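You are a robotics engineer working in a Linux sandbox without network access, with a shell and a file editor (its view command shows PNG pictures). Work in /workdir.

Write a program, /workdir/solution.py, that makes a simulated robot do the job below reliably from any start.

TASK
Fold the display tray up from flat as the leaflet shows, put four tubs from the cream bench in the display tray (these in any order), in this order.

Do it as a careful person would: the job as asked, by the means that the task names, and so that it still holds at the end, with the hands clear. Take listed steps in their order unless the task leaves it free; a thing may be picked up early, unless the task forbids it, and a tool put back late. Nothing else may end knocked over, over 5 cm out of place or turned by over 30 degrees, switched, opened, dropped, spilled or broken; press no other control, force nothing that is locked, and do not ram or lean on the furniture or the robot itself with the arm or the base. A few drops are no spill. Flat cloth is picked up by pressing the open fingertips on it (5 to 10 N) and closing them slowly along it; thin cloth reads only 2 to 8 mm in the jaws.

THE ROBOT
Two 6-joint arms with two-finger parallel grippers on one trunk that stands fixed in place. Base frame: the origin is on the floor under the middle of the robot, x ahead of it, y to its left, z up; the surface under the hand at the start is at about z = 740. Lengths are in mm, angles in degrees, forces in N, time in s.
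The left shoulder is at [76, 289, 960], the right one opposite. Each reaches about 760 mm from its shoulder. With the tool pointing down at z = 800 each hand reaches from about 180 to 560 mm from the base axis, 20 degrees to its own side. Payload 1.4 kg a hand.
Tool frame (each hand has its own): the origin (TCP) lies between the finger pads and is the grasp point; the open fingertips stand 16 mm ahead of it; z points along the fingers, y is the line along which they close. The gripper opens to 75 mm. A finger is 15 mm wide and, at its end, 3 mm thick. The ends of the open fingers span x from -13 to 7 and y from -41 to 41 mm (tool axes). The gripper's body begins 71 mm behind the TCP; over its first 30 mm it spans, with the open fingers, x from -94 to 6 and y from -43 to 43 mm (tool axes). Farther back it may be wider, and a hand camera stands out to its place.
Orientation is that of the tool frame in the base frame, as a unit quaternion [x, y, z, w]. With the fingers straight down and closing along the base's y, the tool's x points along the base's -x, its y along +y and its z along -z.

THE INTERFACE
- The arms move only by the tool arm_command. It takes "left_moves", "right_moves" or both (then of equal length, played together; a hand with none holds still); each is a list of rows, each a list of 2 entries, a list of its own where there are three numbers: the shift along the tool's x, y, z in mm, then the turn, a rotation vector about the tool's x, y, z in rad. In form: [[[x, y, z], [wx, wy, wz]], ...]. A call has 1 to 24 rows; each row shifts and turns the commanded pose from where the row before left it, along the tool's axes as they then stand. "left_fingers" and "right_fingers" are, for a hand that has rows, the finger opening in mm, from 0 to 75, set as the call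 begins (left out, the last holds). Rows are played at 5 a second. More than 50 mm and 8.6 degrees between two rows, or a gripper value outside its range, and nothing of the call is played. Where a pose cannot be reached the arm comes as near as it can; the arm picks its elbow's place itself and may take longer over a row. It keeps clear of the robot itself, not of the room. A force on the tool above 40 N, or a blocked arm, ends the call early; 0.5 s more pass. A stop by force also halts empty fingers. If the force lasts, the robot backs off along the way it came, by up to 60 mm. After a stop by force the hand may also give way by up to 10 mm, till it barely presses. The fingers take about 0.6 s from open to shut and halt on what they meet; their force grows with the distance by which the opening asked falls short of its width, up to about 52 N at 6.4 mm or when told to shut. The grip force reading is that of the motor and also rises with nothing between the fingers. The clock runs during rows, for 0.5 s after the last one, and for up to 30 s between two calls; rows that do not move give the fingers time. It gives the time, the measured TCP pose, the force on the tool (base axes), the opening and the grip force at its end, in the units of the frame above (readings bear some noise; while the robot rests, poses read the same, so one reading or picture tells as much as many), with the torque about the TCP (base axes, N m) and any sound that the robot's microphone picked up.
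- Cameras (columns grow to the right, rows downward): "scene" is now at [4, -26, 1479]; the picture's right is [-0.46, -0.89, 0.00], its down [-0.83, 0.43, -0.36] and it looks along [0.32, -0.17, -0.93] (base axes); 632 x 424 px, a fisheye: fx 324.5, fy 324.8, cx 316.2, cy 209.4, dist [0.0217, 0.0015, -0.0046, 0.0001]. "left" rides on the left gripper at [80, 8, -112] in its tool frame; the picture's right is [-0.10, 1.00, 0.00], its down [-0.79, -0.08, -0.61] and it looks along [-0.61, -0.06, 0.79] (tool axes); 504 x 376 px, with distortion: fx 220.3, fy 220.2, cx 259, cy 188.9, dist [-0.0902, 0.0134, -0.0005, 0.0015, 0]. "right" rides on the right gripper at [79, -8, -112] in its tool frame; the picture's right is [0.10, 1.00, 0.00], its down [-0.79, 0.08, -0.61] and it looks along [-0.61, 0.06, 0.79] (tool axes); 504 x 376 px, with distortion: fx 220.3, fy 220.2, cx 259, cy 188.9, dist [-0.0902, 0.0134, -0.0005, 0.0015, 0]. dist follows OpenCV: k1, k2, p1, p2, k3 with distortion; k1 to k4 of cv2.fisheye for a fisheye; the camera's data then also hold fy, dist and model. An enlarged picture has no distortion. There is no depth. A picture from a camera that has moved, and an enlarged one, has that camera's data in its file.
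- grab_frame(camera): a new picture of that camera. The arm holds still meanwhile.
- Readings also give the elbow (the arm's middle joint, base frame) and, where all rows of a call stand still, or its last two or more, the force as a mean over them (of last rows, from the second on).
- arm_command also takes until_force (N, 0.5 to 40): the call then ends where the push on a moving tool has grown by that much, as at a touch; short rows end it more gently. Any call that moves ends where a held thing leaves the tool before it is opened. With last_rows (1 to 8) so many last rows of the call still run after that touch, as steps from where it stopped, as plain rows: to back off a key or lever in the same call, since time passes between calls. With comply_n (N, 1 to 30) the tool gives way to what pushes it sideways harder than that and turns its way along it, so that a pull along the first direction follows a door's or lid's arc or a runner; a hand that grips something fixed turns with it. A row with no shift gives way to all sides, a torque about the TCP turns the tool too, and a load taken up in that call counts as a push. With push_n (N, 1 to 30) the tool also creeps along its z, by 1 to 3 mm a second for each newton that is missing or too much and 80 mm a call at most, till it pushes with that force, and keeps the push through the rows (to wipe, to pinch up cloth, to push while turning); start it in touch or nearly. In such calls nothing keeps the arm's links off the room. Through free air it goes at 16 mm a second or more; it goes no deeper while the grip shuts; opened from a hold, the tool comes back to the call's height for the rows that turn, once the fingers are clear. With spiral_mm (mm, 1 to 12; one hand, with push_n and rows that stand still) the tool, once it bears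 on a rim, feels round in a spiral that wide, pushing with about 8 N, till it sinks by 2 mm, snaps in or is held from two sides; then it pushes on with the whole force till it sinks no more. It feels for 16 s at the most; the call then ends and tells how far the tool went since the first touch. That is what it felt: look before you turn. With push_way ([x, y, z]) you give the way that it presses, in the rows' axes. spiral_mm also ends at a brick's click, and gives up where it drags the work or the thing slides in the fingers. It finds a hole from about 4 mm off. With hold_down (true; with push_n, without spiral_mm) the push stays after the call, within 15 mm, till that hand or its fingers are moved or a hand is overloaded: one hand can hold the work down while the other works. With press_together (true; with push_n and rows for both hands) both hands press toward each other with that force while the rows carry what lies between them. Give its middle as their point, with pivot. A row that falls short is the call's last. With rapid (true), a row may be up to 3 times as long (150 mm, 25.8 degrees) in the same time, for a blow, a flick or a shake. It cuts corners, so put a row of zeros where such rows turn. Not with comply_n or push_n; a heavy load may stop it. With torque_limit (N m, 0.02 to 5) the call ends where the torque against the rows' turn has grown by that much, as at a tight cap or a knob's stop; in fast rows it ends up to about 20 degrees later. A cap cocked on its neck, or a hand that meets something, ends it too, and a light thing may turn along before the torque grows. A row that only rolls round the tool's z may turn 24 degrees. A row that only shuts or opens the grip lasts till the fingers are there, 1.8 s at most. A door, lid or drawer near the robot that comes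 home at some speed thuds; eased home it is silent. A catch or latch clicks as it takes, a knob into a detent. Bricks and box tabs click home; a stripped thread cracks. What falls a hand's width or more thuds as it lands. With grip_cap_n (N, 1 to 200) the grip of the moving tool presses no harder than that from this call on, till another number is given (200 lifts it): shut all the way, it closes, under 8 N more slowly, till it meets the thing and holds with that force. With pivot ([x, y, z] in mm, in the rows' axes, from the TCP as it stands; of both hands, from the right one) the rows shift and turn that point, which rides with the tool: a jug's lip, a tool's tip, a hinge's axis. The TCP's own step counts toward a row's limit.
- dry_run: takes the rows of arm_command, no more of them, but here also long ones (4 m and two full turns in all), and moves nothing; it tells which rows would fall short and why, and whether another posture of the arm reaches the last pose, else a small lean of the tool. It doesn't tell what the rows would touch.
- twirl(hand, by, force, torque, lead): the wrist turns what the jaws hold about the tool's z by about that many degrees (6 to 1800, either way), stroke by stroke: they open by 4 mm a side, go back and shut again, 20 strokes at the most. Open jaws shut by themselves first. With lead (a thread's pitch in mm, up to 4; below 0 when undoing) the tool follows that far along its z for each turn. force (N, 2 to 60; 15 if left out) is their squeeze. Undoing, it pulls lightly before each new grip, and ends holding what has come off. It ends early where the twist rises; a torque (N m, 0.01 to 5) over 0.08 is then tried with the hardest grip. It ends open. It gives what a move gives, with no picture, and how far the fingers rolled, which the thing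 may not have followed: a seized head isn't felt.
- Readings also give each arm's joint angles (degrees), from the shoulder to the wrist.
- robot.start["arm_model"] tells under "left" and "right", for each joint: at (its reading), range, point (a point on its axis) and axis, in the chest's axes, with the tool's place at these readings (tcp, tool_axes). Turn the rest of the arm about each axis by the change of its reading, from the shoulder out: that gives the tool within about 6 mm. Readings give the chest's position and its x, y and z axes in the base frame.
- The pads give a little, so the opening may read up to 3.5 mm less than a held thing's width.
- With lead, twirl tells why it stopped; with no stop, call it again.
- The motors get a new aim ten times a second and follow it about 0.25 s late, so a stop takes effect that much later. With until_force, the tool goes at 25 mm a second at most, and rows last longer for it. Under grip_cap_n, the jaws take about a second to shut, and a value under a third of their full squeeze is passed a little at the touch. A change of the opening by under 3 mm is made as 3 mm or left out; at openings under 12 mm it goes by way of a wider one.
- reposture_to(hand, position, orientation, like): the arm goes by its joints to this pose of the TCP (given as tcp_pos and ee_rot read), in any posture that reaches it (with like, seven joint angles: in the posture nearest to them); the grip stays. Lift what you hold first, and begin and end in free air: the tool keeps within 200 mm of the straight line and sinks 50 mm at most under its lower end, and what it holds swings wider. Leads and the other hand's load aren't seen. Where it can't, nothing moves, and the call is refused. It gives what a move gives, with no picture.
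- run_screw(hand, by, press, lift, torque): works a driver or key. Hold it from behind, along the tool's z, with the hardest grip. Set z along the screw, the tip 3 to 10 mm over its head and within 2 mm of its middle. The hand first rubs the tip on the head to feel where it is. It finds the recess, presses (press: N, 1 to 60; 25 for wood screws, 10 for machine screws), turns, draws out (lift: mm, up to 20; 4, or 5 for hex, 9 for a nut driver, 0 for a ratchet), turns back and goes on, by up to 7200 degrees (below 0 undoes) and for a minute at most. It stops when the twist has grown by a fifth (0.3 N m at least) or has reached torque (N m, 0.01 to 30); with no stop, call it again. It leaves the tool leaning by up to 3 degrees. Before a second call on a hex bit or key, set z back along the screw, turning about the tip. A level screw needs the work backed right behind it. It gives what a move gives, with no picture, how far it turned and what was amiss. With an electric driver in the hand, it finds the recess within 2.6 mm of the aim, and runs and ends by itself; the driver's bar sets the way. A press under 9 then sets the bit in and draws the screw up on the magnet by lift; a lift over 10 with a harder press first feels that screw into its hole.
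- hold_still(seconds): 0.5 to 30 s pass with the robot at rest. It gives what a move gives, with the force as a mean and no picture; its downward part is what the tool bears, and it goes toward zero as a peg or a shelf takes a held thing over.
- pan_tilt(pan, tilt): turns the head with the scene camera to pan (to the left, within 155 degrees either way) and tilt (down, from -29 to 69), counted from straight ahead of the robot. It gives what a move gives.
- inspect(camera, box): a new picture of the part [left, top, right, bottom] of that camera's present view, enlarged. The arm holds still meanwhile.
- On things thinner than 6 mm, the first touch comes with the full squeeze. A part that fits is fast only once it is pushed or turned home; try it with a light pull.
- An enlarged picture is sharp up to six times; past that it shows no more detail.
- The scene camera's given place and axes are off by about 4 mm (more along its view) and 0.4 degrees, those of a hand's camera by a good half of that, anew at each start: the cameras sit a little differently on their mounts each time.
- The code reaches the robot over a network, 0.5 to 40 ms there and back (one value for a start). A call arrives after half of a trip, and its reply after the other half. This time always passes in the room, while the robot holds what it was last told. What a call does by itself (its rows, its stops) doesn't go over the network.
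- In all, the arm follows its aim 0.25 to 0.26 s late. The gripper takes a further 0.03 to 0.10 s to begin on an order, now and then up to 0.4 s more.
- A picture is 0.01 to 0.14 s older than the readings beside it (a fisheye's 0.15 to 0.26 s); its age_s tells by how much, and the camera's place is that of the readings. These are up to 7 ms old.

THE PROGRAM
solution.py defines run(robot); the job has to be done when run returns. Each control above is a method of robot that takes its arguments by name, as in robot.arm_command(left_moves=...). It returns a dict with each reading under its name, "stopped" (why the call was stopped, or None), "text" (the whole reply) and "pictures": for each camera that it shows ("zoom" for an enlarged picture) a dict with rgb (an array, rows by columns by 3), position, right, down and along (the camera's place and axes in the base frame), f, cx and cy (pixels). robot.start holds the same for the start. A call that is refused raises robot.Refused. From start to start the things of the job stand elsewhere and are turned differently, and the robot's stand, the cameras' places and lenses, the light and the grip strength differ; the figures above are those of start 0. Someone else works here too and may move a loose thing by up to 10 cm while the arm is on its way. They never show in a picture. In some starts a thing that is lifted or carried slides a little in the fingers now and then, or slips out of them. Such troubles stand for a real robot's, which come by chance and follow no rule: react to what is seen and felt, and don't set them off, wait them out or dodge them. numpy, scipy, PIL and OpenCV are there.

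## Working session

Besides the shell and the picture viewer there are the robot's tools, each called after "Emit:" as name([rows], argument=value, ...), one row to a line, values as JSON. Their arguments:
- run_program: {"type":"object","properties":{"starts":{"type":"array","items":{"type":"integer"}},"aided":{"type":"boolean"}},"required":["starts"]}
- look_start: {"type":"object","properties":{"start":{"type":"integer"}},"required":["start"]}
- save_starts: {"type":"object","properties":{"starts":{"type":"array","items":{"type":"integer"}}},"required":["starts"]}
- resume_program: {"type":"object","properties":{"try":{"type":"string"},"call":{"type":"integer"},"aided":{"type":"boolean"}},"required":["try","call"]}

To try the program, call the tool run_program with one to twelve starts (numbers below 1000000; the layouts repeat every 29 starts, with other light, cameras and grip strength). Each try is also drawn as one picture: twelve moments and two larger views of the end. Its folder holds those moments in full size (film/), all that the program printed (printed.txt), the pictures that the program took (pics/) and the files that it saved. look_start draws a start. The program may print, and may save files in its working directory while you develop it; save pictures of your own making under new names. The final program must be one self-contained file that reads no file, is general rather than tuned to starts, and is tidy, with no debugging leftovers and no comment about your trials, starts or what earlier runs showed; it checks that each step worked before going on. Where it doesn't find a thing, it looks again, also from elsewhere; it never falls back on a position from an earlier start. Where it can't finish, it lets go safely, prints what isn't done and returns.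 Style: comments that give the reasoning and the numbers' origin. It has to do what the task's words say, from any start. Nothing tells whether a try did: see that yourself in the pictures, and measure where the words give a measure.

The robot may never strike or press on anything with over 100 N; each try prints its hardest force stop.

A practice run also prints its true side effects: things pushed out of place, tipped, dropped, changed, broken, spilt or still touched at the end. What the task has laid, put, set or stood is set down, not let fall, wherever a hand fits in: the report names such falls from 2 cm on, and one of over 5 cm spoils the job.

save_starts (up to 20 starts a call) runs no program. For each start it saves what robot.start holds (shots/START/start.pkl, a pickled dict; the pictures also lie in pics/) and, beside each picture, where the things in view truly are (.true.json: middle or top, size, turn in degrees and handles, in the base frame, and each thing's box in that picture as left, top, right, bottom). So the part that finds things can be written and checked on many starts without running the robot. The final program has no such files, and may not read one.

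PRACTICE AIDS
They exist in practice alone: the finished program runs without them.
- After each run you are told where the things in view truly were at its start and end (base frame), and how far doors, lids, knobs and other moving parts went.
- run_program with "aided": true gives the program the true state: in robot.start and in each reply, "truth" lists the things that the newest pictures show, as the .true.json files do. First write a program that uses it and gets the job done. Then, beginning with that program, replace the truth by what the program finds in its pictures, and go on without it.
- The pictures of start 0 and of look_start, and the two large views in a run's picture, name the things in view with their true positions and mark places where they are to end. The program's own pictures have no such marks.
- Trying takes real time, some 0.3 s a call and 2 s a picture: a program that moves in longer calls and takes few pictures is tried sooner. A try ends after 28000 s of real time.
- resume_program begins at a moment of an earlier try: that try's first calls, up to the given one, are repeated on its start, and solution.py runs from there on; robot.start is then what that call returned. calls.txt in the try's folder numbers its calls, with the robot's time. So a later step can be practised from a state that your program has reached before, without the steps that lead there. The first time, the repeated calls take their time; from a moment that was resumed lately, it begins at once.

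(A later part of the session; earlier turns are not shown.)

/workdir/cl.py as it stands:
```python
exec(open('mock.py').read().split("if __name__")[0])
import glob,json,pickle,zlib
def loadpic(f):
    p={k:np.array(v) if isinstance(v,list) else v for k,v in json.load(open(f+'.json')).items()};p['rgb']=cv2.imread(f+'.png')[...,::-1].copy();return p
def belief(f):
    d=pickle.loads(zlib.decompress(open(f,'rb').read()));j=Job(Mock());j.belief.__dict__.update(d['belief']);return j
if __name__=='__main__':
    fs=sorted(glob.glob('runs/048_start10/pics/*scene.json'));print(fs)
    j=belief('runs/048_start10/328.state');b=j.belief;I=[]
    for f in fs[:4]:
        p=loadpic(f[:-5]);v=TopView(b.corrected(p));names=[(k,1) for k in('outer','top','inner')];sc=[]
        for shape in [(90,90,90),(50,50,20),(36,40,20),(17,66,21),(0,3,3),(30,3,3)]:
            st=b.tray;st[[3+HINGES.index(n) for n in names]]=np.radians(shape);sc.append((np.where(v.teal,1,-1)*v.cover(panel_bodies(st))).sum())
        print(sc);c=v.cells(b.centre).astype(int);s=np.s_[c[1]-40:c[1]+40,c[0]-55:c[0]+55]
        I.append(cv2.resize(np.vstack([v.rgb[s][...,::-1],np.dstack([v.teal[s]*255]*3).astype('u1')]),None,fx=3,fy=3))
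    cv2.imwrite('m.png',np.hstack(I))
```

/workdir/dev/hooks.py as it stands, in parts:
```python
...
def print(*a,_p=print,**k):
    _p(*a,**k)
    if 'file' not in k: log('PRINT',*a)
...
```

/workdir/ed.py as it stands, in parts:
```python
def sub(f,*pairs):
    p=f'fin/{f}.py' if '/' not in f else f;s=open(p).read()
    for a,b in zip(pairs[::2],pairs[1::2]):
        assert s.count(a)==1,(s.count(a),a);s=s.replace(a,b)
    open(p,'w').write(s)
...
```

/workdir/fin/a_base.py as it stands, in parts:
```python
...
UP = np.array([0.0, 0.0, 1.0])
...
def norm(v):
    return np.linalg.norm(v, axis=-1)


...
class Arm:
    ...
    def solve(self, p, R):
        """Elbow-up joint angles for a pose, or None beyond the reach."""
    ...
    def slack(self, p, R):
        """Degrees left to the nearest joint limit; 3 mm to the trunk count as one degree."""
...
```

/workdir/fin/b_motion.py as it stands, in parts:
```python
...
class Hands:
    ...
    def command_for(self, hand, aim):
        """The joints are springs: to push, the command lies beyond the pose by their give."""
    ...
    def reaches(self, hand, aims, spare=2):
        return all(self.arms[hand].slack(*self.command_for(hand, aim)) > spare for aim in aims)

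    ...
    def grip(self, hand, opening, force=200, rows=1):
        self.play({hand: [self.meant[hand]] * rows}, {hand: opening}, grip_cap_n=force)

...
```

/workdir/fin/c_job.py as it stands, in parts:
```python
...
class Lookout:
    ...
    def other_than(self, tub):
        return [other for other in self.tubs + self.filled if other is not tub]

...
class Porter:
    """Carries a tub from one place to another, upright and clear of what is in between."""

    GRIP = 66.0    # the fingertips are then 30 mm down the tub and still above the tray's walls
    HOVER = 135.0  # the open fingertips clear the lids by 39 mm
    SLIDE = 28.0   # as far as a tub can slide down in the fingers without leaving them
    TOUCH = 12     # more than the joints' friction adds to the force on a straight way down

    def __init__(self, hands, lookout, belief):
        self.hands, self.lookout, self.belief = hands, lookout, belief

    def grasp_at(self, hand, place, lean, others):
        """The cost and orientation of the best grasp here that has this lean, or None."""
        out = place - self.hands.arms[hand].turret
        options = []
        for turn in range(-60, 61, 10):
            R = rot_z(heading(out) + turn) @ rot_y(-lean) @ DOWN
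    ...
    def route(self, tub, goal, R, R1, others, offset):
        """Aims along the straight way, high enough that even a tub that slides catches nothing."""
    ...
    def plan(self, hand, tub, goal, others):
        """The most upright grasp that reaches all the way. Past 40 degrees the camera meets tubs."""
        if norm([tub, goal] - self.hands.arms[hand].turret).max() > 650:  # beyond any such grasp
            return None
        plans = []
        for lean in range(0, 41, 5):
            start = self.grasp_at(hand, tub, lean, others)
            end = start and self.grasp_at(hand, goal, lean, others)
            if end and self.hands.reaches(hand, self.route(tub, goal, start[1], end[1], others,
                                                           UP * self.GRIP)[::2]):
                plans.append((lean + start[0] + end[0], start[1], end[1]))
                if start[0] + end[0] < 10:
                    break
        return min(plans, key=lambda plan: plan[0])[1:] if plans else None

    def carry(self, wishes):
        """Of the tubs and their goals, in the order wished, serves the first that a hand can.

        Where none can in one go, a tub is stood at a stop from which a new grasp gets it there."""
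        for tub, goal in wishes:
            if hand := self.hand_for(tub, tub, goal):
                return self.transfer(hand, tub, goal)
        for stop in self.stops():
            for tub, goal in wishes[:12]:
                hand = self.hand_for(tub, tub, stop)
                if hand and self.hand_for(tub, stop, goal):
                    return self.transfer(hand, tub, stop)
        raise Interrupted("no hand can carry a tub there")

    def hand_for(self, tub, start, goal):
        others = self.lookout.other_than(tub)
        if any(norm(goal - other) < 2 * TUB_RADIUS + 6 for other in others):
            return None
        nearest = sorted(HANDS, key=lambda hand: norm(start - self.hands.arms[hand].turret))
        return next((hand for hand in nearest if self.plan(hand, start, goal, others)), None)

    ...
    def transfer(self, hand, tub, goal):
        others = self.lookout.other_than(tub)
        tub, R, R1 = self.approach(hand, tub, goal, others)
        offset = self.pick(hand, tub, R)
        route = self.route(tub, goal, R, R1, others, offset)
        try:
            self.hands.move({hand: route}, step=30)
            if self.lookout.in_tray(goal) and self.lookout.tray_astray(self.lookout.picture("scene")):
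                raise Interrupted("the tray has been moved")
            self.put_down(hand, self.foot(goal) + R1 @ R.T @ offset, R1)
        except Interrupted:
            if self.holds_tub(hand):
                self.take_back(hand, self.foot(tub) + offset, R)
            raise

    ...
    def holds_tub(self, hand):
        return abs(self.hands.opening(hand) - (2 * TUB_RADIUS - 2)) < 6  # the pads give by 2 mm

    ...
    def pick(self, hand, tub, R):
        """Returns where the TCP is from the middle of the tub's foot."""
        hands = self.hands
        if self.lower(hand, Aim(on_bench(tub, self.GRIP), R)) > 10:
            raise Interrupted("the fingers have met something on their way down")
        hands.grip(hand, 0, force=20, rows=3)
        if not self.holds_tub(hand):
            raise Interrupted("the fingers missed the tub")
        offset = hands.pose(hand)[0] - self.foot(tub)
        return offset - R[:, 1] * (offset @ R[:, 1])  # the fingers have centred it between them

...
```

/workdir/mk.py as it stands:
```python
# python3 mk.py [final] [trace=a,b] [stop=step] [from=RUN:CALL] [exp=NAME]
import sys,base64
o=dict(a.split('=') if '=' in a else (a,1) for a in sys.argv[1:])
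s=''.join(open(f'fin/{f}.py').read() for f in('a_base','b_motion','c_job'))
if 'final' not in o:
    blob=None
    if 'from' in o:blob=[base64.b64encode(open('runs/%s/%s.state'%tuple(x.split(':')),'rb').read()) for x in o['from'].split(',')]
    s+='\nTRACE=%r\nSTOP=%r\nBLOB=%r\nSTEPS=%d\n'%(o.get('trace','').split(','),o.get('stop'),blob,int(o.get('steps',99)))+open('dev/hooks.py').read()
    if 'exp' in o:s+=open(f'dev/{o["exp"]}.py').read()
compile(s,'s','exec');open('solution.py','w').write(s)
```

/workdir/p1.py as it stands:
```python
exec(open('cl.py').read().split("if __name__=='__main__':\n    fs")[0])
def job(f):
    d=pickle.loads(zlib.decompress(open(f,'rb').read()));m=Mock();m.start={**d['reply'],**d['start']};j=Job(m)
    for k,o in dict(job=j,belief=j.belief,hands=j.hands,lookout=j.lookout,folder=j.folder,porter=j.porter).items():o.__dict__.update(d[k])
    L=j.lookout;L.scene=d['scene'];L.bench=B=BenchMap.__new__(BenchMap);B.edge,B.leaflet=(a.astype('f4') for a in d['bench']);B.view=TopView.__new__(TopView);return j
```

```bash
cd /workdir; grep "@@\|!!" runs/084_start30023/log.txt | grep -v SNAP| cut -c1-150
```

```text
@@ cap 6 picked 47 t 55.1 tool [-11.5   2.6  24.7] z 780.0 tilt 0 w 47.1 8.9
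@@ carry 50 t 62.0 tool [-11.    2.5  25.3] z 810.0 tilt 1 w 47.1 9.0
@@ down 54 t 66.2 tool [-5.6  4.4 96.2] z 780.0 tilt 0 w 60.3 0.1
@@ cap 8 picked 66 t 78.3 tool [-5.8 11.9 23.7] z 780.0 tilt 0 w 47.1 8.5
@@ carry 68 t 82.9 tool [-6.7  8.5 21.5] z 813.0 tilt 1 w 47.1 8.6
@@ down 72 t 87.1 tool [-1.3  5.3 95.6] z 780.0 tilt 0 w 60.0 0.1
@@ cap 10 picked 81 t 97.9 tool [-10.7   1.7  25.7] z 780.0 tilt 0 w 47.4 8.7
@@ carry 84 t 105.0 tool [-11.5   0.8  26.6] z 811.0 tilt 1 w 47.4 9.2
@@ down 88 t 109.2 tool [-5.   4.2 94.5] z 780.0 tilt 0 w 60.3 0.0
@@ cap 12 picked 97 t 119.2 tool [-8.7  7.1 25.1] z 780.0 tilt 0 w 47.1 9.0
@@ carry 99 t 124.4 tool [-9.5  4.7 23.6] z 813.0 tilt 1 w 47.1 9.0
@@ down 103 t 128.7 tool [-3.2  1.7 96.6] z 780.0 tilt 0 w 60.0 0.0
@@ cap 14 picked 112 t 139.3 tool [-10.8   1.9  26.1] z 780.0 tilt 0 w 47.1 8.6
@@ carry 115 t 146.3 tool [-11.    1.6  26.7] z 811.0 tilt 1 w 47.1 9.3
@@ down 119 t 150.6 tool [-5.2  3.6 96.6] z 780.0 tilt 0 w 60.3 0.1
@@ cap 16 picked 128 t 160.5 tool [-8.7  7.2 25. ] z 780.0 tilt 0 w 46.5 14.3
@@ carry 130 t 165.7 tool [-9.1  5.3 24.1] z 812.0 tilt 1 w 46.5 14.0
@@ down 134 t 169.9 tool [-5.8  3.7 97. ] z 780.0 tilt 0 w 59.7 0.1
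@@ cap 18 picked 143 t 180.4 tool [-9.8  1.4 26. ] z 780.0 tilt 0 w 46.8 14.8
@@ carry 146 t 187.5 tool [-10.7   1.4  26.5] z 811.0 tilt 1 w 46.8 14.6
@@ down 150 t 191.7 tool [-5.   3.4 96.7] z 780.0 tilt 0 w 59.7 0.0
@@ cap 8 picked 159 t 202.1 tool [-8.8  6.6 26.6] z 780.0 tilt 0 w 46.8 9.2
@@ carry 161 t 207.2 tool [-8.9  4.1 25.4] z 812.0 tilt 1 w 46.8 9.0
@@ down 165 t 211.4 tool [-3.6  3.  96.1] z 780.0 tilt 0 w 59.7 0.1
@@ cap 8 picked 174 t 222.5 tool [-9.2  1.3 26.5] z 780.0 tilt 0 w 46.8 10.0
@@ carry 177 t 229.6 tool [-9.4  2.  26.7] z 812.0 tilt 1 w 46.8 9.3
@@ down 181 t 233.8 tool [-5.   4.3 97. ] z 780.0 tilt 0 w 60.0 0.1
@@ cap 10 picked 190 t 243.6 tool [-8.7  6.6 26.2] z 780.0 tilt 0 w 46.8 8.7
@@ carry 192 t 248.7 tool [-8.5  4.6 24.9] z 815.0 tilt 1 w 46.8 8.5
@@ down 196 t 252.9 tool [-3.8  2.5 97. ] z 780.0 tilt 0 w 59.7 0.0
@@ cap 10 picked 205 t 263.5 tool [-9.1  1.4 26.2] z 780.0 tilt 0 w 47.1 8.5
@@ carry 208 t 270.5 tool [-9.2  1.  26.4] z 813.0 tilt 1 w 47.1 9.2
@@ down 212 t 274.9 tool [-8.2  2.2 98. ] z 780.0 tilt 0 w 60.0 0.1
@@ cap 12 picked 221 t 285.1 tool [-5.6  6.8 27.2] z 780.0 tilt 0 w 46.8 8.6
@@ carry 223 t 290.2 tool [-6.3  4.6 26.6] z 811.0 tilt 1 w 46.8 8.3
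@@ down 227 t 294.4 tool [-1.9  4.2 96.8] z 780.0 tilt 0 w 59.7 0.1
@@ cap 12 picked 236 t 305.0 tool [-10.1   2.1  25.4] z 780.0 tilt 0 w 47.1 9.2
@@ carry 239 t 312.1 tool [-10.2   1.9  26.5] z 812.0 tilt 1 w 47.1 8.5
@@ down 243 t 316.4 tool [-7.5  3.9 96.3] z 780.0 tilt 0 w 60.0 0.0
@@ cap 8 picked 252 t 326.4 tool [-5.9  6.7 27.7] z 780.0 tilt 0 w 46.8 10.2
@@ carry 254 t 331.5 tool [-6.9  4.5 27.2] z 813.0 tilt 1 w 46.8 9.8
@@ down 258 t 335.8 tool [-3.7  3.8 97.8] z 780.0 tilt 0 w 59.7 0.1
```

```bash
cd /workdir; python3 mk.py final >/dev/null; cat > q1.py <<'E'
exec(open('p1.py').read())
j=job('runs/082_start30023/349.state');P,L,H,b=j.porter,j.lookout,j.hands,j.belief
np.set_printoptions(precision=1,suppress=True,linewidth=150)
print(L.tubs,L.filled,L.free)
arm=H.arms['left'];print(np.degrees(arm.limits).T)
tubs = sorted(L.tubs, key=lambda place: norm(place - b.centre))
for tub,goal in [(tub, slot) for tub in tubs for slot in sorted(L.free, key=lambda slot: norm(slot - tub) - 1.5 * slot[0])]:
    hand=P.hand_for(tub,tub,goal)
    if hand:break
print(hand,tub,goal)
oth=L.other_than(tub);R,R1=P.plan(hand,tub,goal,oth);print(R[:,2],R1[:,2])
r=P.route(np.array([312.1,429.5]),goal,R,R1,oth,UP*63.6)
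for a in r:
    c=H.command_for(hand,a);q=arm.solve(*c);print(a.p,np.degrees(q) if q is not None else None,round(arm.slack(*c),1))
E
python3 q1.py; python3 - <<'E'
import pickle,glob
f=glob.glob('/workdir/shots/*/start.pkl')[0]
d=pickle.load(open(f,'rb'));m=d['arm_model']['left'];print(m['range'],m['at'])
E
```

```text
[array([ 342.5, -316.8]), array([314.8, 423.1]), array([ 487.8, -344.2])] [array([453.7, 111.6])] [array([387.9, 113.3]), array([388.8,  41.4]), array([460.8,  42.3])]
[[-148.  -88.   22.  -88.    2. -118.]
 [ 173.  118.  175.   88.  178.  118.]]
left [314.8 423.1] [460.8  42.3]
[ 0.  0. -1.] [ 0.  0. -1.]
[312.1 429.5 823.6] [-27.   21.6 116.8  37.7  89.4  -1.2] 41.6
[320.8 406.7 823.6] [-21.8  21.3 117.3  37.5  89.3  -3. ] 41.0
[329.6 383.9 823.6] [-16.5  21.3 117.2  37.5  89.2  -4.7] 41.0
[338.3 361.2 823.6] [-11.3  21.7 116.6  37.7  89.1  -6.4] 41.8
[347.1 338.4 823.6] [ -6.2  22.5 115.5  38.1  89.1  -8.3] 43.2
[355.8 315.6 823.6] [ -1.3  23.6 113.8  38.7  89.  -10.3] 45.2
[364.6 292.8 823.6] [  3.5  25.  111.6  39.4  88.9 -12.6] 47.9
[373.3 270.1 823.6] [  7.9  26.7 108.9  40.4  88.8 -15.1] 47.6
[382.1 247.3 823.6] [ 12.1  28.7 105.7  41.5  88.8 -17.9] 46.5
[390.8 224.5 882.6] [ 15.9  25.8  95.3  54.7  88.7 -21.1] 33.3
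[399.6 201.7 882.6] [ 19.5  28.5  91.2  56.1  88.7 -24.5] 31.9
[408.3 178.9 914.6] [ 22.7  30.1  81.3  64.4  88.6 -28.2] 23.6
[417.1 156.2 914.6] [ 25.8  33.5  75.9  66.3  88.6 -32.1] 21.7
[425.8 133.4 914.6] [ 28.6  37.3  69.8  68.7  88.6 -36.3] 19.3
[434.5 110.6 914.6] [ 31.1  41.5  62.7  71.5  88.5 -40.7] 16.5
[443.3  87.8 914.6] [ 33.5  46.4  54.2  75.1  88.5 -45.3] 12.9
[452.   65.1 914.6] [ 35.6  52.4  43.3  80.   88.5 -50.2] 8.0
[460.8  42.3 914.6] None -99.0
[[-148.0, 173.0], [-88.0, 118.0], [0.0, 0.0], [2.0, 175.0], [-88.0, 88.0], [2.0, 178.0], [-118.0, 118.0]] [18.91, 17.46, 0.0, 90.51, 71.52, 89.58, 18.47]
```

```bash
cd /workdir; grep -c "left the tool" runs/*/log.txt | grep -v ":0"; echo; grep -h "left the tool" runs/0[4-8]*/log.txt | grep "^!!" | cut -c1-60 | sort | uniq -c; echo; grep -l "T90\|T8[0-9]\|T9[0-9]" runs/*/log.txt; ls runs | wc -l; grep -c " pick .* w 4" runs/*/log.txt | awk -F: '{s+=$2} END {print s}'; sed -n '/^TUB_RADIUS/,/^# ----.*tray/p' fin/a_base.py
```

```text
runs/047_start10/log.txt:2
runs/051_start0/log.txt:1
runs/051_start5/log.txt:1
runs/058_start6/log.txt:1
runs/082_start30023/log.txt:2

      1 !! put_down stopped in row 2 (left hand): the held thing lef
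      1 !! roll_hooked_end stopped in row 2 (left hand): the held th
      1 !! roll_over stopped in row 3 (right hand): the held thing l
      1 !! sweep_down stopped in row 2 (left hand): the held thing l
      1 !! tuck stopped in row 1 (right hand): the held thing left t

runs/057_start11/log.txt
runs/069_start11018/log.txt
142
464
TUB_RADIUS, TUB_HEIGHT = 24.5, 80.0


def tub_rings(pic, orange, places):
    """A function that gives the orange share of a ring round an upright tub at each place.

    The ring's angles count from the tub's far side, as seen from the camera."""
    away = places - pic["position"][:2]
    azimuth = np.arctan2(away[:, 1], away[:, 0])[:, None]

    def ring(radius, height, angles):
        a = azimuth + np.radians(angles)
        points = on_bench(places[:, None] + radius * np.stack([np.cos(a), np.sin(a)], -1), height)
        # What lies outside the picture speaks neither for nor against a tub.
        return np.where(in_view(pic, points), sample(orange, project(pic, points), 0.3), 0.3).mean(1)

    return ring


def tub_fit(pic, orange, places, margin):
    """Near 1 where orange ends at the lid's far rim and at the near side of the foot."""
    ring = tub_rings(pic, orange, places)
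    far, near = np.arange(-90, 91, 15), np.arange(120, 241, 15)
    lid = ring(TUB_RADIUS - margin, TUB_HEIGHT, far) - ring(TUB_RADIUS + margin, TUB_HEIGHT, far)
    foot = ring(TUB_RADIUS - margin, 14, near) - ring(TUB_RADIUS + margin, 0, near)
    inside = np.minimum(ring(TUB_RADIUS / 2, TUB_HEIGHT, np.arange(0, 360, 45)),
                        ring(TUB_RADIUS - margin, TUB_HEIGHT, near))
    return 0.55 * lid + 0.25 * foot + 0.2 * inside


def find_tubs(pic, centre, half):
    """Places of the upright tubs within a square."""
    orange = orangeness(pic["rgb"])
    places = grid(centre, half, 4)
    places = places[sample(orange, project(pic, on_bench(places, TUB_HEIGHT))) > 0.2]
    fit = tub_fit(pic, orange, places, 4.5) if len(places) else np.zeros(1)
    tubs = []
    while fit.max() > 0.55:
        rough = places[fit.argmax()]
        near = grid(rough, 5, 0.5)
        fine = tub_fit(pic, orange, near, 2.5)
        tub = np.average(near, axis=0, weights=np.maximum(fine - fine.max() + 0.03, 0))
        # Two tubs that overlap in the picture feign a third, which has no orange of its own.
        core = np.vstack([on_bench(grid(tub, 12, 6), z) for z in (15, TUB_HEIGHT)])
        if stray_orange(pic, core, tubs):
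            tubs.append(tub)
        fit[norm(places - rough) < 42] = 0
    return tubs


def find_lids(pic, centre):
    """Places of the upright tubs in the tray, whose walls hide their feet.

    A lid is a disc that is reddish all over, and the label has a teal band 15 mm below it."""
    places, top = grid(centre, 80, 2), TUB_HEIGHT + CARD
    ring = tub_rings(pic, (redness(pic["rgb"]) > 0.06).astype("f4"), places)
    fit = np.min([ring(radius, top, np.arange(0, 360, 15)) for radius in (7, 14, 21)], axis=0)
    fit -= 0.5 * ring(TUB_RADIUS, top - 15, np.arange(130, 231, 10))
    lids = []
    while fit.max() > 0.8:
        near = norm(places - places[fit.argmax()]) < 42
        lids.append(places[near & (fit > fit.max() - 0.05)].mean(0))
        fit[near] = 0
    return lids


def stray_orange(pic, points, tubs):
    """How many of these points show orange that does not belong to one of these upright tubs."""
    known = np.zeros(pic["rgb"].shape[:2], "u1")
    rim = (TUB_RADIUS + 7) * np.array([toward(angle)[::2] for angle in range(0, 360, 20)])
    for tub in tubs:
        fill_hull(known, project(pic, np.vstack([on_bench(tub + rim, z) for z in (0, TUB_HEIGHT + CARD)])))
    pixels = project(pic, points)
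    return ((sample(orangeness(pic["rgb"]), pixels) > 0.5) & (sample(known, pixels, order=0) == 0)).sum()


# ---------------------------------------------------------------- the blank

# The tray's frame has X along the long walls, Y across them, and its origin under the base's
# middle. Sizes are those of the blank's outline and creases as the cameras show them.
CARD = 3.0
WALL_CREASE, EAR_CREASE, END_CREASE = 81.5, 85.0, 88.3
WALL = 48.0    # height of every wall
FLAP = 100.7   # outer wall, top strip and inner wall together
Panel = namedtuple("Panel", "parent pivot axis outline")


def lay_out_panels():
    def box(x0, x1, y0, y1):
        return [(x0, -y0), (x1, -y1), (x1, y1), (x0, y0)]

    panels = {"base": Panel(None, None, None, box(-END_CREASE, END_CREASE, *[WALL_CREASE] * 2))}
    wall = [(-85.3, WALL_CREASE), (85.3, WALL_CREASE), (85.3, 129.5), (-85.3, 129.5)]
    ear = [(85, 84), (158, 84), (162.2, 88), (162.2, 112), (137, 124.2), (85, 127.6)]
    for sy in (-1, 1):
        panels["wall", sy] = Panel("base", (0, WALL_CREASE * sy, CARD / 2), (sy, 0, 0),
                                   np.multiply(wall, (1, sy)))
        for sx in (-1, 1):
            panels["ear", sy, sx] = Panel(("wall", sy), (EAR_CREASE * sx, 0, CARD / 2), (0, -sx, 0),
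                                          np.multiply(ear, (sx, sy)))
    for sx in (-1, 1):
        parent = "base"
        for name, *size in (("outer", END_CREASE, 136.3, 82.8, 82.8),
                            ("top", 136.3, 143.1, 78.6, 78.6), ("inner", 143.1, 189, 78.6, 76.1)):
            panels[name, sx] = Panel(parent, (size[0] * sx, 0, CARD / 2), (0, -sx, 0),
                                     np.multiply(box(*size), (sx, 1)))
            parent = (name, sx)
    return panels


def outline_samples(outline):
    """Points every 5 mm round a panel, and the outline's direction there; the tabs are left out."""
    corners = np.c_[outline, np.zeros(len(outline))]
    points, tangents = [], []
    for a, b in zip(corners, np.roll(corners, -1, 0)):
        count = int(norm(b - a) / 5)
        for i in range(count):
            p = a + (b - a) * (i + 0.5) / count
            if not (abs(p[0]) > 188 and 24 < abs(p[1]) < 62):
                points.append(p)
                tangents.append(unit(b - a))
    return np.array(points), np.array(tangents)


PANELS = lay_out_panels()
HINGES = list(PANELS)[1:]
SAMPLES = {name: outline_samples(panel.outline) for name, panel in PANELS.items()}


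def panel_frames(state):
    """Pose of each panel for a tray state: x, y, yaw and the hinge angles, in radians."""
    frames = {"base": (rot(UP * state[2]), on_bench(state[:2]))}
    for name, angle in zip(HINGES, state[3:]):
        panel = PANELS[name]
        R, t = frames[panel.parent]
        M = rot(np.multiply(panel.axis, angle))
        frames[name] = (R @ M, R @ (panel.pivot - M @ panel.pivot) + t)
    return frames


def panel_edges(state):
    """For each panel, its outline on the lower face and on the upper face, and the direction."""
    edges = []
    for name, (R, t) in panel_frames(state).items():
        points, tangents = SAMPLES[name]
        lower = points @ R.T + t
        edges.append(np.array([lower, lower + CARD * R[:, 2], tangents @ R.T]))
    return edges


def panel_bodies(state):
    return [np.vstack(edge[:2]) for edge in panel_edges(state)]


def normals(pic, points, tangents):
    """Unit normals of the outline in the picture, and the pixels per mm along it."""
    d = project(pic, points + tangents) - project(pic, points)
    scale = norm(d) + 1e-9
    return np.c_[d[:, 1], -d[:, 0]] / scale[:, None], scale


def silhouette(pic, state):
    """The outline samples on the tray's silhouette: face, index, pixel and outward normal."""
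    mask = np.zeros(pic["rgb"].shape[:2], "u1")
    for body in panel_bodies(state):
        body = body[in_view(pic, body)]
        if len(body) > 2:
            fill_hull(mask, project(pic, body))
    lower, upper, tangents = np.concatenate(panel_edges(state), axis=1)
    a, b = project(pic, lower), project(pic, upper)
    across, scale = normals(pic, lower, tangents)
    usable = in_view(pic, lower) & (scale > 0.25 * pic["f"] / norm(lower - pic["position"]))
    parts = []
    for normal in (across, -across):
        face = (((b - a) * normal).sum(1) > 0).astype(int)
        pixels = np.where(face[:, None], b, a)
        free = [sample(mask, pixels + k * normal, 1, order=0) == 0 for k in (2, 5)]
        keep = np.flatnonzero(usable & free[0] & free[1])
        parts.append((face[keep], keep, pixels[keep], normal[keep]))
    return [np.concatenate(pair) for pair in zip(*parts)]


def find_edges(red, teal, pixels, normal, reach, beyond):
    """Along each normal, the steepest rise in red that has teal before it and none beyond.

    The print and the cut edges also rise in red, but the teal goes on behind them."""
    steps = np.arange(-reach, reach + 0.01, 0.5)

    def along(image, offsets):
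        line = np.add.outer(steps, offsets)
        return sample(image, pixels[:, None, None] + line[..., None] * normal[:, None, None], np.nan)

    r, t = along(red, [-4, -1, 1, 4]), along(teal, [-4, *np.linspace(4, max(beyond, 4), 5)])
    rise = np.nan_to_num(r[..., 2] - r[..., 1])
    valid = (t[..., 0] > 0.07) & ~(t[..., 1:] > 0.04).any(-1) & (r[..., 3] > r[..., 0] + 25)
    score = np.where(valid, rise, 0) * (1 - 0.5 * np.abs(steps) / reach)
    i, j = np.arange(len(pixels)), score.argmax(1).clip(1, len(steps) - 2)
    a, b, c = rise[i, j - 1], rise[i, j], rise[i, j + 1]
    peak = steps[j] + 0.5 * np.clip(0.5 * (a - c) / np.minimum(a - 2 * b + c, -1e-6), -1, 1)
    return pixels + normal * peak[:, None], score[i, j] > 10


def cut_edge_fit(pic, teal, state, name):
    """How well the tan top edge of a wall or an ear shows where this state puts it (0 to 1)."""
    points, tangents = SAMPLES[name]
    top = np.abs(points[:, 1]) > 113
    top &= np.abs(points[:, 0]) > 100 if name[0] == "ear" else np.abs(points[:, 0]) < 80
    R, t = panel_frames(state)[name]
    points = (points[top] + UP * CARD / 2) @ R.T + t
    step = normals(pic, points, tangents[top] @ R.T)[0]
    step *= (pic["f"] / norm(points - pic["position"]))[:, None]
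    pixels = project(pic, points)
    on, beside = ([sample(teal, pixels + mm * step, 0.05) for mm in offsets]
                  for offsets in ((-1, 0, 1), (-4.5, 4.5)))
    return np.mean((np.min(on, 0) < 0.06) & (np.max(beside, 0) > 0.09))


def find_fingertips(pic, expected):
    """Pixels of the two dark fingertips, which point up the picture, or None."""
    grey = cv2.GaussianBlur(pic["rgb"][..., 1].astype("f4"), (0, 0), 0.8)
    mm = pic["f"] / 150  # the tips are 150 mm from the camera
    tips = []
    for u, v in expected:
        x0, y0 = max(int(u - 9 * mm), 0), max(int(v - 9 * mm), 0)
        patch = grey[y0:int(v + 14 * mm), x0:int(u + 9 * mm)]
        ground = np.percentile(patch[:int(3 * mm)], 20)
        finger = np.percentile(patch[-int(4 * mm):], 15)
        if ground < finger + 35:
            return None
        # The slits in the card are as dark as a finger, but only 1 mm wide.
        dark = cv2.morphologyEx((patch < (ground + finger) / 2).astype("u1"), cv2.MORPH_OPEN, disc(int(mm)))
        count, labels, stats, _ = cv2.connectedComponentsWithStats(dark)
        if count < 2:
            return None
        rows, columns = np.nonzero(labels == 1 + stats[1:, cv2.CC_STAT_AREA].argmax())
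        if rows.min() < 2:
            return None
        tips.append([x0 + columns[rows < rows.min() + 1.5 * mm].mean(), y0 + rows.min() - 0.5])
    return np.array(tips)


class Belief:
    """One Kalman filter over the errors of the arms and cameras and the state of the tray.

    The hands truly lie several degrees off their readings, which is over 10 mm at the
    fingertips, and a 3 mm edge has to be met. So each arm has, in this order: six joint
    offsets, six joint sags per N m, its base's error and its camera's error."""

    ARM = {"left": np.arange(0, 24), "right": np.arange(24, 48)}
    SCENE, TRAY = np.arange(48, 54), np.arange(54, 69)
    PLAY = np.arange(69, 75)  # what the model leaves out: new for each picture
    SIZE = 75

    def __init__(self, arms):
        self.arms = arms
        rad = np.radians
        arm = np.r_[rad([1, 2, 2, 2.5, 1, 2.5]), rad([0.01, 0.15, 0.15, 0.5, 0.5, 0.3]),
                    2, 2, 2, rad([0.4] * 3), 1.5, 1.5, 3, rad([0.25] * 3)]
        spread = np.r_[arm, arm, 3, 3, 5, rad([0.4] * 3), 50, 50, 0.3, [1e-4] * 12, [1] * 6]
        self.x, self.P = np.zeros(self.SIZE), np.diag(spread ** 2)
        self.rise = dict.fromkeys(HANDS, 0.0)  # of the fingertips over where the pictures put them

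    @property
    def tray(self):
        return self.x[self.TRAY]

    @property
    def centre(self):
        return self.tray[:2]

    @property
    def yaw(self):
        return np.degrees(self.tray[2])

    def hinge(self, *name):
        return np.degrees(self.tray[3 + HINGES.index(name)])

    def reset(self, index, value, spread):
        self.P[index, :] = self.P[:, index] = 0
        self.P[index, index] = np.square(spread)
        self.x[index] = value

    def set_pose(self, centre, yaw, spread):
        """Forgets the tray's pose; a spread in mm stands for 0.4 degrees per mm as well."""
        self.reset(self.TRAY[:3], [*centre, np.radians(yaw)], [spread, spread, spread * 0.007])

    def set_hinge(self, name, degrees, spread=3):
        self.reset(self.TRAY[3 + HINGES.index(name)], np.radians(degrees), np.radians(spread))

    def hand_map(self, hand, p, R):
        """The matrix that turns the state into the hand's error (shift, turn) at this reading."""
        arm, A = self.arms[hand], np.zeros((6, self.SIZE))
        q = arm.solve(p, R)
        if q is not None:
            J = arm.jacobian(q)
            A[:, self.ARM[hand][:18]] = np.c_[J, J * arm.gravity(q), carried_to(p - arm.points[0])]
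        return A

    def true_pose(self, hand, p, R):
        error = self.hand_map(hand, p, R) @ self.x
        return p + error[:3] + UP * self.rise[hand], rot(error[3:]) @ R

    def reading_for(self, hand, p, R):
        """What the hand has to read in order to be truly at this pose."""
        reading = (p, R)
        for _ in range(2):
            error = self.hand_map(hand, *reading) @ self.x
            reading = (p - error[:3] - UP * self.rise[hand], rot(-error[3:]) @ R)
        return reading

    def feel_height(self, hand, believed, known):
        """The pictures leave the fingertips' height 2 mm in doubt, and a touch only 1 mm."""
        self.rise[hand] += 0.7 * np.clip(known - believed, -5, 5)

    def camera_map(self, pic, hand=None, reading=None):
        """The matrix that turns the state into the error of the scene camera or a hand's."""
        if hand is None:
            return np.eye(self.SIZE)[self.SCENE]
        self.reset(self.PLAY, 0, np.r_[[0.6] * 3, np.radians([0.25] * 3)])
        A = self.hand_map(hand, *reading)
        A[:, self.PLAY] = np.eye(6)
        A = carried_to(pic["position"] - reading[0]) @ A
        A[:, self.ARM[hand][18:]] = np.kron(np.eye(2), reading[1] @ MOUNT[hand])
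        return A

    def corrected(self, pic, hand=None, reading=None):
        return displaced(pic, self.camera_map(pic, hand, reading) @ self.x)

    def see_fingertips(self, pic, hand, reading, opening):
        """Ties the hand's camera to its own fingertips (at x = 6 in the tool's frame)."""
        p, R = reading
        tips = np.array([p + R @ [6, g * (opening / 2 + 1.2), TIP] for g in (1, -1)])
        index, axes = self.ARM[hand][18:], np.kron(np.eye(2), R @ MOUNT[hand])

        def pixels(error):
            return project(displaced(pic, axes @ error), tips).ravel()

        expected = pixels(self.x[index])
        seen = find_fingertips(pic, expected.reshape(2, 2))
        if seen is None:
            return False
        J = np.zeros((4, self.SIZE))
        J[:, index] = np.array([pixels(self.x[index] + d) - expected
                                for d in np.eye(6) * 1e-4]).T / 1e-4
        firmness = np.linalg.inv(J @ self.P @ J.T + np.eye(4) * (0.12 * pic["f"] / 150) ** 2)
        miss = seen.ravel() - expected
        if miss @ firmness @ miss > 25:  # five standard deviations: that is not a fingertip
            return False
        gain = self.P @ J.T @ firmness
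        self.x = self.x + gain @ miss
        self.P = self.P - gain @ J @ self.P
        return True

    def see_tray(self, pic, hand=None, reading=None, least=0.35):
        """Fits the silhouette, coarse to fine. A fit is refused if less than the least share of
        the outline was found, or if it lies more than nine standard deviations off."""
        M = np.vstack([self.camera_map(pic, hand, reading), np.eye(self.SIZE)[self.TRAY]])
        prior, C = M @ self.x, M @ self.P @ M.T
        firmness, z = np.linalg.inv(C), prior
        red = cv2.GaussianBlur(pic["rgb"][..., 0].astype("f4"), (0, 0), 0.6)
        teal = tealness(pic["rgb"])
        mm = pic["f"] / (220 if hand else 900)  # pixels per mm at the usual distance
        for reach in (24, 24, 12, 6, 3, 3) if hand else (16, 12, 6, 3, 3):
            face, index, pixels, normal = silhouette(displaced(pic, z[:6]), z[6:])
            if len(index) < 20:
                return False
            edge, found = find_edges(red, teal, pixels, normal, max(reach * mm, 3), min(reach, 12) * mm)

            def misfit(z):
                points = np.concatenate(panel_edges(z[6:]), axis=1)[face, index]
                return ((project(displaced(pic, z[:6]), points) - edge) * normal).sum(1)[found]

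            r = misfit(z)
            J = np.zeros((len(r), len(z)))
            for j in np.flatnonzero(np.diag(C) > 4e-8):
                J[:, j] = (misfit(z + np.eye(len(z))[j] * 1e-4) - r) / 1e-4
            scale, dz = max(reach / 6, 0.6) * mm, np.zeros(len(z))
            for _ in range(5):
                # Cauchy weights shed what the hands hide; three neighbours count as one sample.
                weight = 1 / (3 * (scale ** 2 + (r + J @ dz) ** 2))
                H = (J.T * weight) @ J
                dz = -np.linalg.solve(H + firmness, (J.T * weight) @ r + firmness @ (z - prior))
            z, r = z + dz, r + J @ dz
        found, surprise = (np.abs(r) < 1.5 * mm).sum() / len(index), (z - prior) @ firmness @ (z - prior)
        if found < least or surprise > 80:
            return False
        gain = self.P @ M.T @ firmness
        self.x = self.x + gain @ (z - prior)
        P = self.P - gain @ (C - np.linalg.inv(H + firmness)) @ gain.T
        self.P = (P + P.T) / 2
        return True

    def search_tray(self, view):
        """Slides the tray's shape over the whole top view at every yaw, and takes the best."""
        evidence = np.where(view.teal, 1, -1).astype("f4")
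        pad = 60  # cells: half the blank's diagonal and the walls' parallax
        evidence = cv2.copyMakeBorder(evidence, *[pad] * 4, cv2.BORDER_CONSTANT, value=-1)
        best = (0, None, None)
        middle = view.places.mean((0, 1))
        column, row = np.round(view.cells(middle)).astype(int)
        for yaw in self.yaw + np.arange(-90, 90, 4):
            mask = view.cover(panel_bodies(np.r_[middle, np.radians(yaw), self.tray[3:]]))
            shape = np.pad(mask, pad)[row:row + 2 * pad + 1, column:column + 2 * pad + 1]
            fit = cv2.matchTemplate(evidence, shape.astype("f4"), cv2.TM_CCORR) / shape.sum()
            if fit.max() > best[0]:
                best = (fit.max(), view.places[np.unravel_index(fit.argmax(), fit.shape)], yaw)
        if best[1] is not None:
            self.set_pose(best[1], best[2], 12)
        return best[1] is not None

    def classify(self, view, part):
        """Tells by the teal that it shows whether a long wall or an end is up, and else how it lies."""
        kind, sign = part
        if kind == "wall":
            names = [part, ("ear", sign, -1), ("ear", sign, 1)]
            shapes = [(84, *(self.hinge(*ear) for ear in names[1:])), (55, -37, -37),
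                      *((angle, 0, 0) for angle in range(0, 61, 15))]
        else:
            names = [part, ("top", sign), ("inner", sign)]
            shapes = [(90, 90, 90), (48, 50, 60), (48, 50, 15), *((angle, 3, 3) for angle in range(0, 61, 10))]
        evidence, scores = np.where(view.teal, 1, -1), []
        for shape in shapes:
            state = self.tray
            state[[3 + HINGES.index(name) for name in names]] = np.radians(shape)
            scores.append((evidence * view.cover(panel_bodies(state))).sum())
        # A half rolled end covers 350 cells more than a shut one, but may be seen edge-on with
        # only half of them teal. So a shut end must leave three quarters of them bare.
        scores[0] -= 175 * (kind == "outer")
        best = int(np.argmax(scores))
        for name, angle in zip(names, shapes[best]):
            self.set_hinge(name, angle, spread=6 if best else 2)

    def measure_hinge(self, pic, name, angles):
        """Takes for a wall or an ear the angle at which its top edge shows best."""
        teal, state, fits = tealness(pic["rgb"]), self.tray, []
        for angle in angles:
            state[3 + HINGES.index(name)] = np.radians(angle)
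            fits.append(cut_edge_fit(pic, teal, state, name))
        fits = np.array(fits)
        if fits.max() < 0.5:
            return False
        best = (np.abs(angles - angles[fits.argmax()]) < 10) & (fits > fits.max() - 0.15)
        self.set_hinge(name, angles[best].mean(), 2)
        return True
```

```bash
cd /workdir; awk '/^STEP 80 /,/^STEP 107 /' runs/082_start30014/log.txt | cut -c1-200; sed -n '/    def drag/,/    def swivel/p' fin/c_job.py
```

```text
STEP 80 t 105 real 161 drag [440.   0.] -84.50075122846711 site [440.   0.]
  81   108 drag        r [137.6 102.3  90.6] L [ 7 20] e [-2.3  0.3  0.6] F [ 2 -8 -1] w 0.0 42.1
  81   108 drag        l [ 139.3 -105.3   88.7] L [4 9] e [-0.7 -3.1 -1.1] F [ 3 -3  0] w 0.0 42.0
  82   109 drag        r [139.3  96.5   9.3] L [ 7 20] e [-0.5 -5.3 -2.7] F [ 1 -5  1] w 0.0 42.9
  82   109 drag        l [ 141.9 -110.9   13.8] L [4 8] e [ 1.6 -8.5  2.4] F [0 0 2] w 0.0 41.8
  83   111 drag        r [140.2  97.    3.4] L [ 7 20] e [-4.8  9.3 13. ] F [ 0 -1 21] w 0.0 42.5
  83   111 drag        l [ 144.5 -107.4    2.6] L [3 9] e [-0.6 -2.2  5.8] F [ 0  1 15] w 0.0 41.7
  84   112 drag        r [134.7  67.8   3.7] L [ 8 23] e [-10.   42.2  18. ] F [ 1  6 12] w 0.0 42.3
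  84   112 drag        l [176.5 -82.9   3.4] L [4 9] e [-16.2  -6.2   8. ] F [-3 -5 11] w 0.0 41.7
!! drag stopped in row 3 (right hand): the force on the tool passed its limit at 40 N (the readings are from after the stop); the commanded pose is now the measured one []
  85   114 drag        r [131.9  27.2   5.4] L [ 8 22] e [0. 0. 0.] F [ 2 -5  4] w 0.0 0.1
  85   114 drag        l [199.  -65.3   4.9] L [4 9] e [0. 0. 0.] F [0 5 4] w 0.0 42.3
   SNAP 2 !!drag 
PRINT drag was interrupted: stopped in row 3 (right hand): the force on the tool passed its limit at 40 N (the readings are from after the stop); the commanded pose is now the measured one
  87   116 back_off    r [135.1  22.2 116.8] L [ 8 22] e [ 0.4  2.3 -3.5] F [ 0  1 -3] w 0.0 0.0
  88   118 back_off    l [199.3 -69.1 118.6] L [4 9] e [-0.9 -0.5 -0.6] F [ 1  1 -2] w 0.0 41.9
reposture right [ 0.   0.1 -0.5] None
reposture left [-0.2  0.  -0.3] None
   see scene False q 0.11 m 9 [493.5 -75.2] 84.5  | T 
   see scene True q 0.99 m 0 [482.3 -49.7] 66.4  | T 
   found [458.6 363.3] [ 398.8 -356. ] [ 297.5 -344.3] [340.1 360.6] filled 0 | T  
STEP 94 t 123 real 197 drag [440.   0.] -66.36193348018084 site [440.   0.]
  95   127 drag        r [112.  105.4  90.1] L [10 10] e [ 2.2 -0.5  0.1] F [ 4 -4  0] w 0.0 0.2
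  95   127 drag        l [ 112.7 -108.1   89.6] L [-1 15] e [ 2.5 -2.1 -0.3] F [ 0 -4  0] w 0.0 42.3
  96   128 drag        r [111.7 101.3  13.9] L [10  9] e [ 1.8 -4.4  1.9] F [0 0 2] w 0.0 0.1
  96   128 drag        l [ 112.2 -109.8   11.8] L [-2 14] e [ 1.9 -3.6  0.2] F [0 0 2] w 0.0 41.8
  97   129 drag        r [113.5  99.9   3.3] L [9 9] e [-4.2  1.4  9.8] F [ 0  1 19] w 0.0 0.1
  97   129 drag        l [ 112.3 -110.6    2.8] L [-2 14] e [-0.4  3.1  6.2] F [-1  0 19] w 0.0 41.9
  98   131 drag        r [116.3  76.    3. ] L [11 12] e [-18.2  32.5  12.2] F [ 0  7 15] w 0.0 0.4
  98   131 drag        l [135.9 -98.6   3.2] L [ 0 14] e [-17.7  -8.6   6.9] F [-5 -6 16] w 0.0 42.1
  99   132 drag        r [121.5  36.7   2.9] L [11 12] e [-16.7  33.3  10.3] F [ 1  7 15] w 0.0 0.4
  99   132 drag        l [159.9 -81.5   4. ] L [-1 14] e [-14.2 -11.8   7.2] F [-4 -8 16] w 0.0 41.9
 100   133 drag        r [120.8  -5.3   3.1] L [11 13] e [-15.1  32.4   8.6] F [ 1  8 13] w 0.0 0.2
 100   133 drag        l [176.4 -63.6   3.8] L [ 0 13] e [-10.9 -15.7   6.9] F [-3 -7 20] w 0.0 42.5
 101   134 drag        r [115.8 -46.7   3.8] L [10 13] e [-11.1  32.2   7.5] F [ 3  8 16] w 0.2 0.7
 101   134 drag        l [185.6 -42.8   4.6] L [-1 14] e [ -6.9 -16.7   7.6] F [-1 -9 19] w 0.0 41.8
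 102   136 drag        r [  93.4 -112.1   13.3] L [-4 14] e [ 3.8  2.  -0.3] F [ 0  0 -2] w 0.0 0.0
 102   136 drag        l [ 71.8 138.6  13.8] L [12  9] e [-1.6 -1.1 -0.8] F [-4  4 -2] w 0.0 42.3
 103   137 drag        r [  86.7 -118.8   89.6] L [-4 15] e [ 4.6  3.9 -0.4] F [ 1  0 -2] w 0.0 0.0
 103   137 drag        l [ 64.3 145.7  90.9] L [13  9] e [-4.2  2.8  0.6] F [-1  1 -2] w 0.0 41.9
   see scene False q 0.39 m 19 [440.   0.] 32.8  | T 
   see scene True q 1.00 m 1 [460.4 -15.6] 27.9  | T 
   found [458.4 363.1] [ 398.8 -356.1] [ 297.6 -344.4] [340.  360.6] filled 0 | T  
STEP 107 t 140 real 228 drag [440.   0.] -27.90322939792204 site [440.   0.]
    def drag(self, site, turn):
        """Slides the flat blank with both hands pressing on it; it pivots under a single one."""
        hands, centre, press = self.hands, self.belief.centre, 10
        if abs(turn) > 2:
            # The fingertips roll and bend by 19 mm before the blank follows, and then it does
            # by four fifths. It also drifts toward the robot as it turns.
            lever = np.interp(abs(wrap(self.belief.yaw + turn / 2, 180)), (15, 50), (110, 170))
            turn = np.clip(1.25 * turn + np.degrees(19 / lever) * np.sign(turn), -48, 48)
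        shift = site + [0.25 * abs(turn), 0] - centre

        def spot(hand, arm, share):
            return on_bench(centre + shift * share) + rot_z(turn * share) @ arm * SIDE[hand]

        def aim(hand, arm, share, height, force=None):
            # A hand that leans forward reaches farther: a degree for each 5 mm past 420.
            far = max(norm(spot(hand, arm, u)[:2] - hands.arms[hand].turret) for u in (0, 1))
            R = rot_x(-5 * SIDE[hand]) @ rot_y(-max(0, far - 420) / 5) @ DOWN
            return Aim(spot(hand, arm, share) + UP * height - R[:, 2] * TIP, R, force)

        def usable(arm):
            spots = np.array([spot(hand, arm, u)[:2] for hand in HANDS for u in (0, 1)])
            return self.lookout.bench.to_edge(spots).min() > 20 and all(
                hands.reaches(hand, [aim(hand, arm, u, height) for u in (0, 1) for height in (0, 90)])
                for hand in HANDS)

        # Spots 20 mm inside the outline; the pair that lies most nearly left and right is best.
        rim = [(168, 0), (168, 30), (166, 60), (140, 102), (110, 106), (65, 110), (30, 110), (0, 110)]
        arms = [rot_z(self.belief.yaw) @ [x * sx, y * sy, 0] for x, y in rim
                for sx in (-1, 1) for sy in (-1, 1)]
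        arms.sort(key=lambda arm: abs(wrap(heading(arm) + turn / 2 - 90, 360)))
        arm = next(filter(usable, arms[:10]), None)
        if arm is None:
            raise Interrupted("the hands cannot both press on the blank")
        hands.swing({hand: aim(hand, arm, 0, 90) for hand in HANDS}, fingers=dict.fromkeys(HANDS, 0))
        hands.move({hand: aim(hand, arm, 0, 12) for hand in HANDS})
        hands.move({hand: aim(hand, arm, 0, 4, -press * UP) for hand in HANDS}, step=6)

        def tip(hand):
            p, R = hands.pose(hand)
            return p + R[:, 2] * TIP

        def force(hand, share):
            # The card slides on the bench with a friction coefficient of about 0.55.
            return press * (0.55 * unit(spot(hand, arm, share + 0.01) - spot(hand, arm, share)) - UP)

        for hand in HANDS:
            self.belief.feel_height(hand, tip(hand)[2] - BENCH, CARD)
        level = {hand: tip(hand)[2] - BENCH for hand in HANDS}
        shares = np.linspace(0, 1, int(max(abs(turn) / 4, norm(shift) / 10, 3)) + 1)
        for part in np.array_split(shares, len(shares) // 3):
            hands.move({hand: [aim(hand, arm, u, level[hand], force(hand, u)) for u in part]
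                        for hand in HANDS}, step=38)
            # A hand that is held back digs in, so it gives way by the arm's 0.7 mm per N.
            for hand in HANDS:
                level[hand] += 0.7 * max(hands.reply[hand + "_ft_force"][2] - 2 * press, 0)
        self.belief.set_pose(site, self.belief.yaw + 0.7 * turn, 12)
        # Easing off where the hands have got to, not where they were sent, leaves the blank put.
        hands.move({hand: [Aim(hands.pose(hand)[0] + UP * rise, aim(hand, arm, 1, 0).R) for rise in (0, 10)]
                    for hand in HANDS}, step=12)
        hands.move({hand: aim(hand, arm, 1, 90) for hand in HANDS})

    def swivel(self, site, turn):
```

```bash
cd /workdir; cp -r fin fin_082; python3 - <<'E'
from ed import *
sub('fin/c_job.py',
'''            if end and self.hands.reaches(hand, self.route(tub, goal, start[1], end[1], others,
                                                           UP * self.GRIP)[::2]):
''','''            if end and self.hands.reaches(
                    hand, self.route(tub, goal, start[1], end[1], others, UP * self.GRIP)):
''',
'''        hands.grip(hand, 0, force=20, rows=3)
''','''        hands.grip(hand, 0, force=self.SQUEEZE, rows=3)
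''',
'''    TOUCH = 12     # more than the joints' friction adds to the force on a straight way down
''','''    TOUCH = 12     # more than the joints' friction adds to the force on a straight way down
    SQUEEZE = 12   # holds so light a thing well; from about 16 N on its card wall keeps a dent
''',
'''        self.hands, self.lookout, self.belief = hands, lookout, belief

    def grasp_at''','''        self.hands, self.lookout, self.belief = hands, lookout, belief
        self.broken_off = []  # start and goal of each carry that had to be given up

    def grasp_at''',
'''        Where none can in one go, a tub is stood at a stop from which a new grasp gets it there."""
''','''        Where none can in one go, a tub is stood at a stop from which a new grasp gets it there.
        A carry that had to be given up comes last, so that it cannot block the others."""
        wishes = sorted(wishes, key=lambda wish: sum(norm(np.ravel(wish) - ends) < 30
                                                     for ends in self.broken_off))
''',
'''        except Interrupted:
            if self.holds_tub(hand):
''','''        except Interrupted:
            self.broken_off.append(np.r_[tub, goal])
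            if self.holds_tub(hand):
''')
E
python3 mk.py final; python3 q1.py | tail -22; cat t4.py | head -60
```

```text
[[-148.  -88.   22.  -88.    2. -118.]
 [ 173.  118.  175.   88.  178.  118.]]
left [314.8 423.1] [460.8  42.3]
[ 0.2  0.1 -1. ] [ 0.1 -0.1 -1. ]
[312.1 429.5 823.6] [-27.2  13.2 127.3  25.4  89.1  -1.4] 31.7
[320.8 406.7 823.6] [-22.2  12.8 127.8  25.3  89.1  -1. ] 31.1
[329.6 383.9 823.6] [-17.2  12.9 127.7  25.3  89.1  -0.7] 31.2
[338.3 361.2 823.6] [-12.3  13.3 127.1  25.5  89.   -0.3] 32.0
[347.1 338.4 823.6] [ -7.5  14.1 126.   25.8  89.   -0.1] 33.5
[355.8 315.6 823.6] [ -2.8  15.3 124.4  26.2  88.9  -0.1] 35.7
[364.6 292.8 823.6] [  1.6  16.9 122.3  26.7  88.8  -0.3] 38.4
[373.3 270.1 823.6] [  5.8  18.7 119.7  27.4  88.7  -0.7] 41.8
[382.1 247.3 823.6] [  9.7  20.8 116.6  28.4  88.5  -1.4] 45.6
[390.8 224.5 882.6] [ 13.2  17.5 106.1  42.1  88.2  -2.4] 45.9
[399.6 201.7 882.6] [ 16.6  20.4 102.2  43.2  88.   -3.6] 44.8
[408.3 178.9 914.6] [19.6 21.8 92.7 51.3 87.7 -5.2] 36.7
[417.1 156.2 914.6] [22.5 25.3 87.6 52.9 87.3 -6.9] 35.1
[425.8 133.4 914.6] [25.1 29.1 81.8 54.8 87.  -8.9] 33.2
[434.5 110.6 914.6] [ 27.5  33.4  75.2  57.2  86.6 -11. ] 30.8
[443.3  87.8 914.6] [ 29.8  38.1  67.6  60.2  86.1 -13.4] 27.8
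[452.   65.1 914.6] [ 31.8  43.5  58.4  64.1  85.7 -15.9] 23.9
[460.8  42.3 914.6] [ 33.7  50.2  46.4  69.5  85.2 -18.6] 18.5
exec(open('p1.py').read())
import time,os
from multiprocessing import Pool
def one(a):
    f,seed=a
    j=job(f);L,P,b=j.lookout,j.porter,j.belief;rng=np.random.default_rng(seed);t0=time.time()
    if seed:
        L.tubs=[];card=np.vstack(panel_bodies(b.tray))[:,:2]
        while len(L.tubs)<4:
            p=rng.uniform((200,-520),(720,520));r=min(norm(p-a.turret) for a in j.hands.arms.values())
            if 230<r<610 and L.bench.to_edge(p[None])[0]>30 and L.bench.to_leaflet(p[None])[0]>40 and norm(card-p).min()>45 and not L.in_tray(p) and all(norm(p-t)>70 for t in L.tubs):L.tubs.append(p)
    start=[t.round() for t in L.tubs];hops=[]
    def transfer(hand,tub,goal):
        L.tubs[:]=[t for t in L.tubs if t is not tub];hops.append((hand[0],tub.round().tolist(),goal.round().tolist()))
        if done and L.in_tray(goal):L.filled.append(goal);L.free=[s for s in L.free if norm(s-goal)>1]
        else:L.tubs.append(goal.copy())
    P.transfer=transfer;done=False
    try:
        for i in range(15):
            s,*d=j.next_step()
            if s.__name__!='stand_aside':break
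            s(*d)
        else:raise Interrupted('loop')
        n1=len(hops);done=True
        b.set_pose(j.site+rng.normal(0,9,2),90+rng.normal(0,3),1)
        for n in HINGES:b.set_hinge(n,90)
        L.free=list(b.centre+grid((0,0),36,72)@rot_z(b.yaw)[:2,:2].T)
        for i in range(14):
            if not L.tubs:break
            j.stand_in_tray()
        else:raise Interrupted('loop2')
    except Interrupted as e:return f,seed,False,str(e),done,hops,[t.round().tolist() for t in L.tubs],time.time()-t0
    return f,seed,True,n1,len(hops)-n1,hops,None,time.time()-t0
if __name__=='__main__':
    fs=[]
    for run in sorted(glob.glob('runs/06[29]_*')+glob.glob('runs/077_*')):
        S=[l.split() for l in open(run+'/log.txt') if l.startswith('STEP')];S=[s for s in S if s[6]!='calibrate']
        if S:fs.append(f'{run}/{S[0][1]}.state')
    print(os.cpu_count(),len(fs))
    R=Pool().map(one,[(f,s) for f in fs for s in range(int(sys.argv[1]))],1)
    for r in R:
        if not r[2]:print(r)
        elif r[1]==0 and (r[3]>4 or r[4]>4 or '30003' in r[0]):print(r)
    G=[r for r in R if r[2]];print(len(G),len(R),np.bincount([r[3] for r in G]),np.bincount([r[4] for r in G]),np.percentile([r[-1] for r in R],[50,90,100]))
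```

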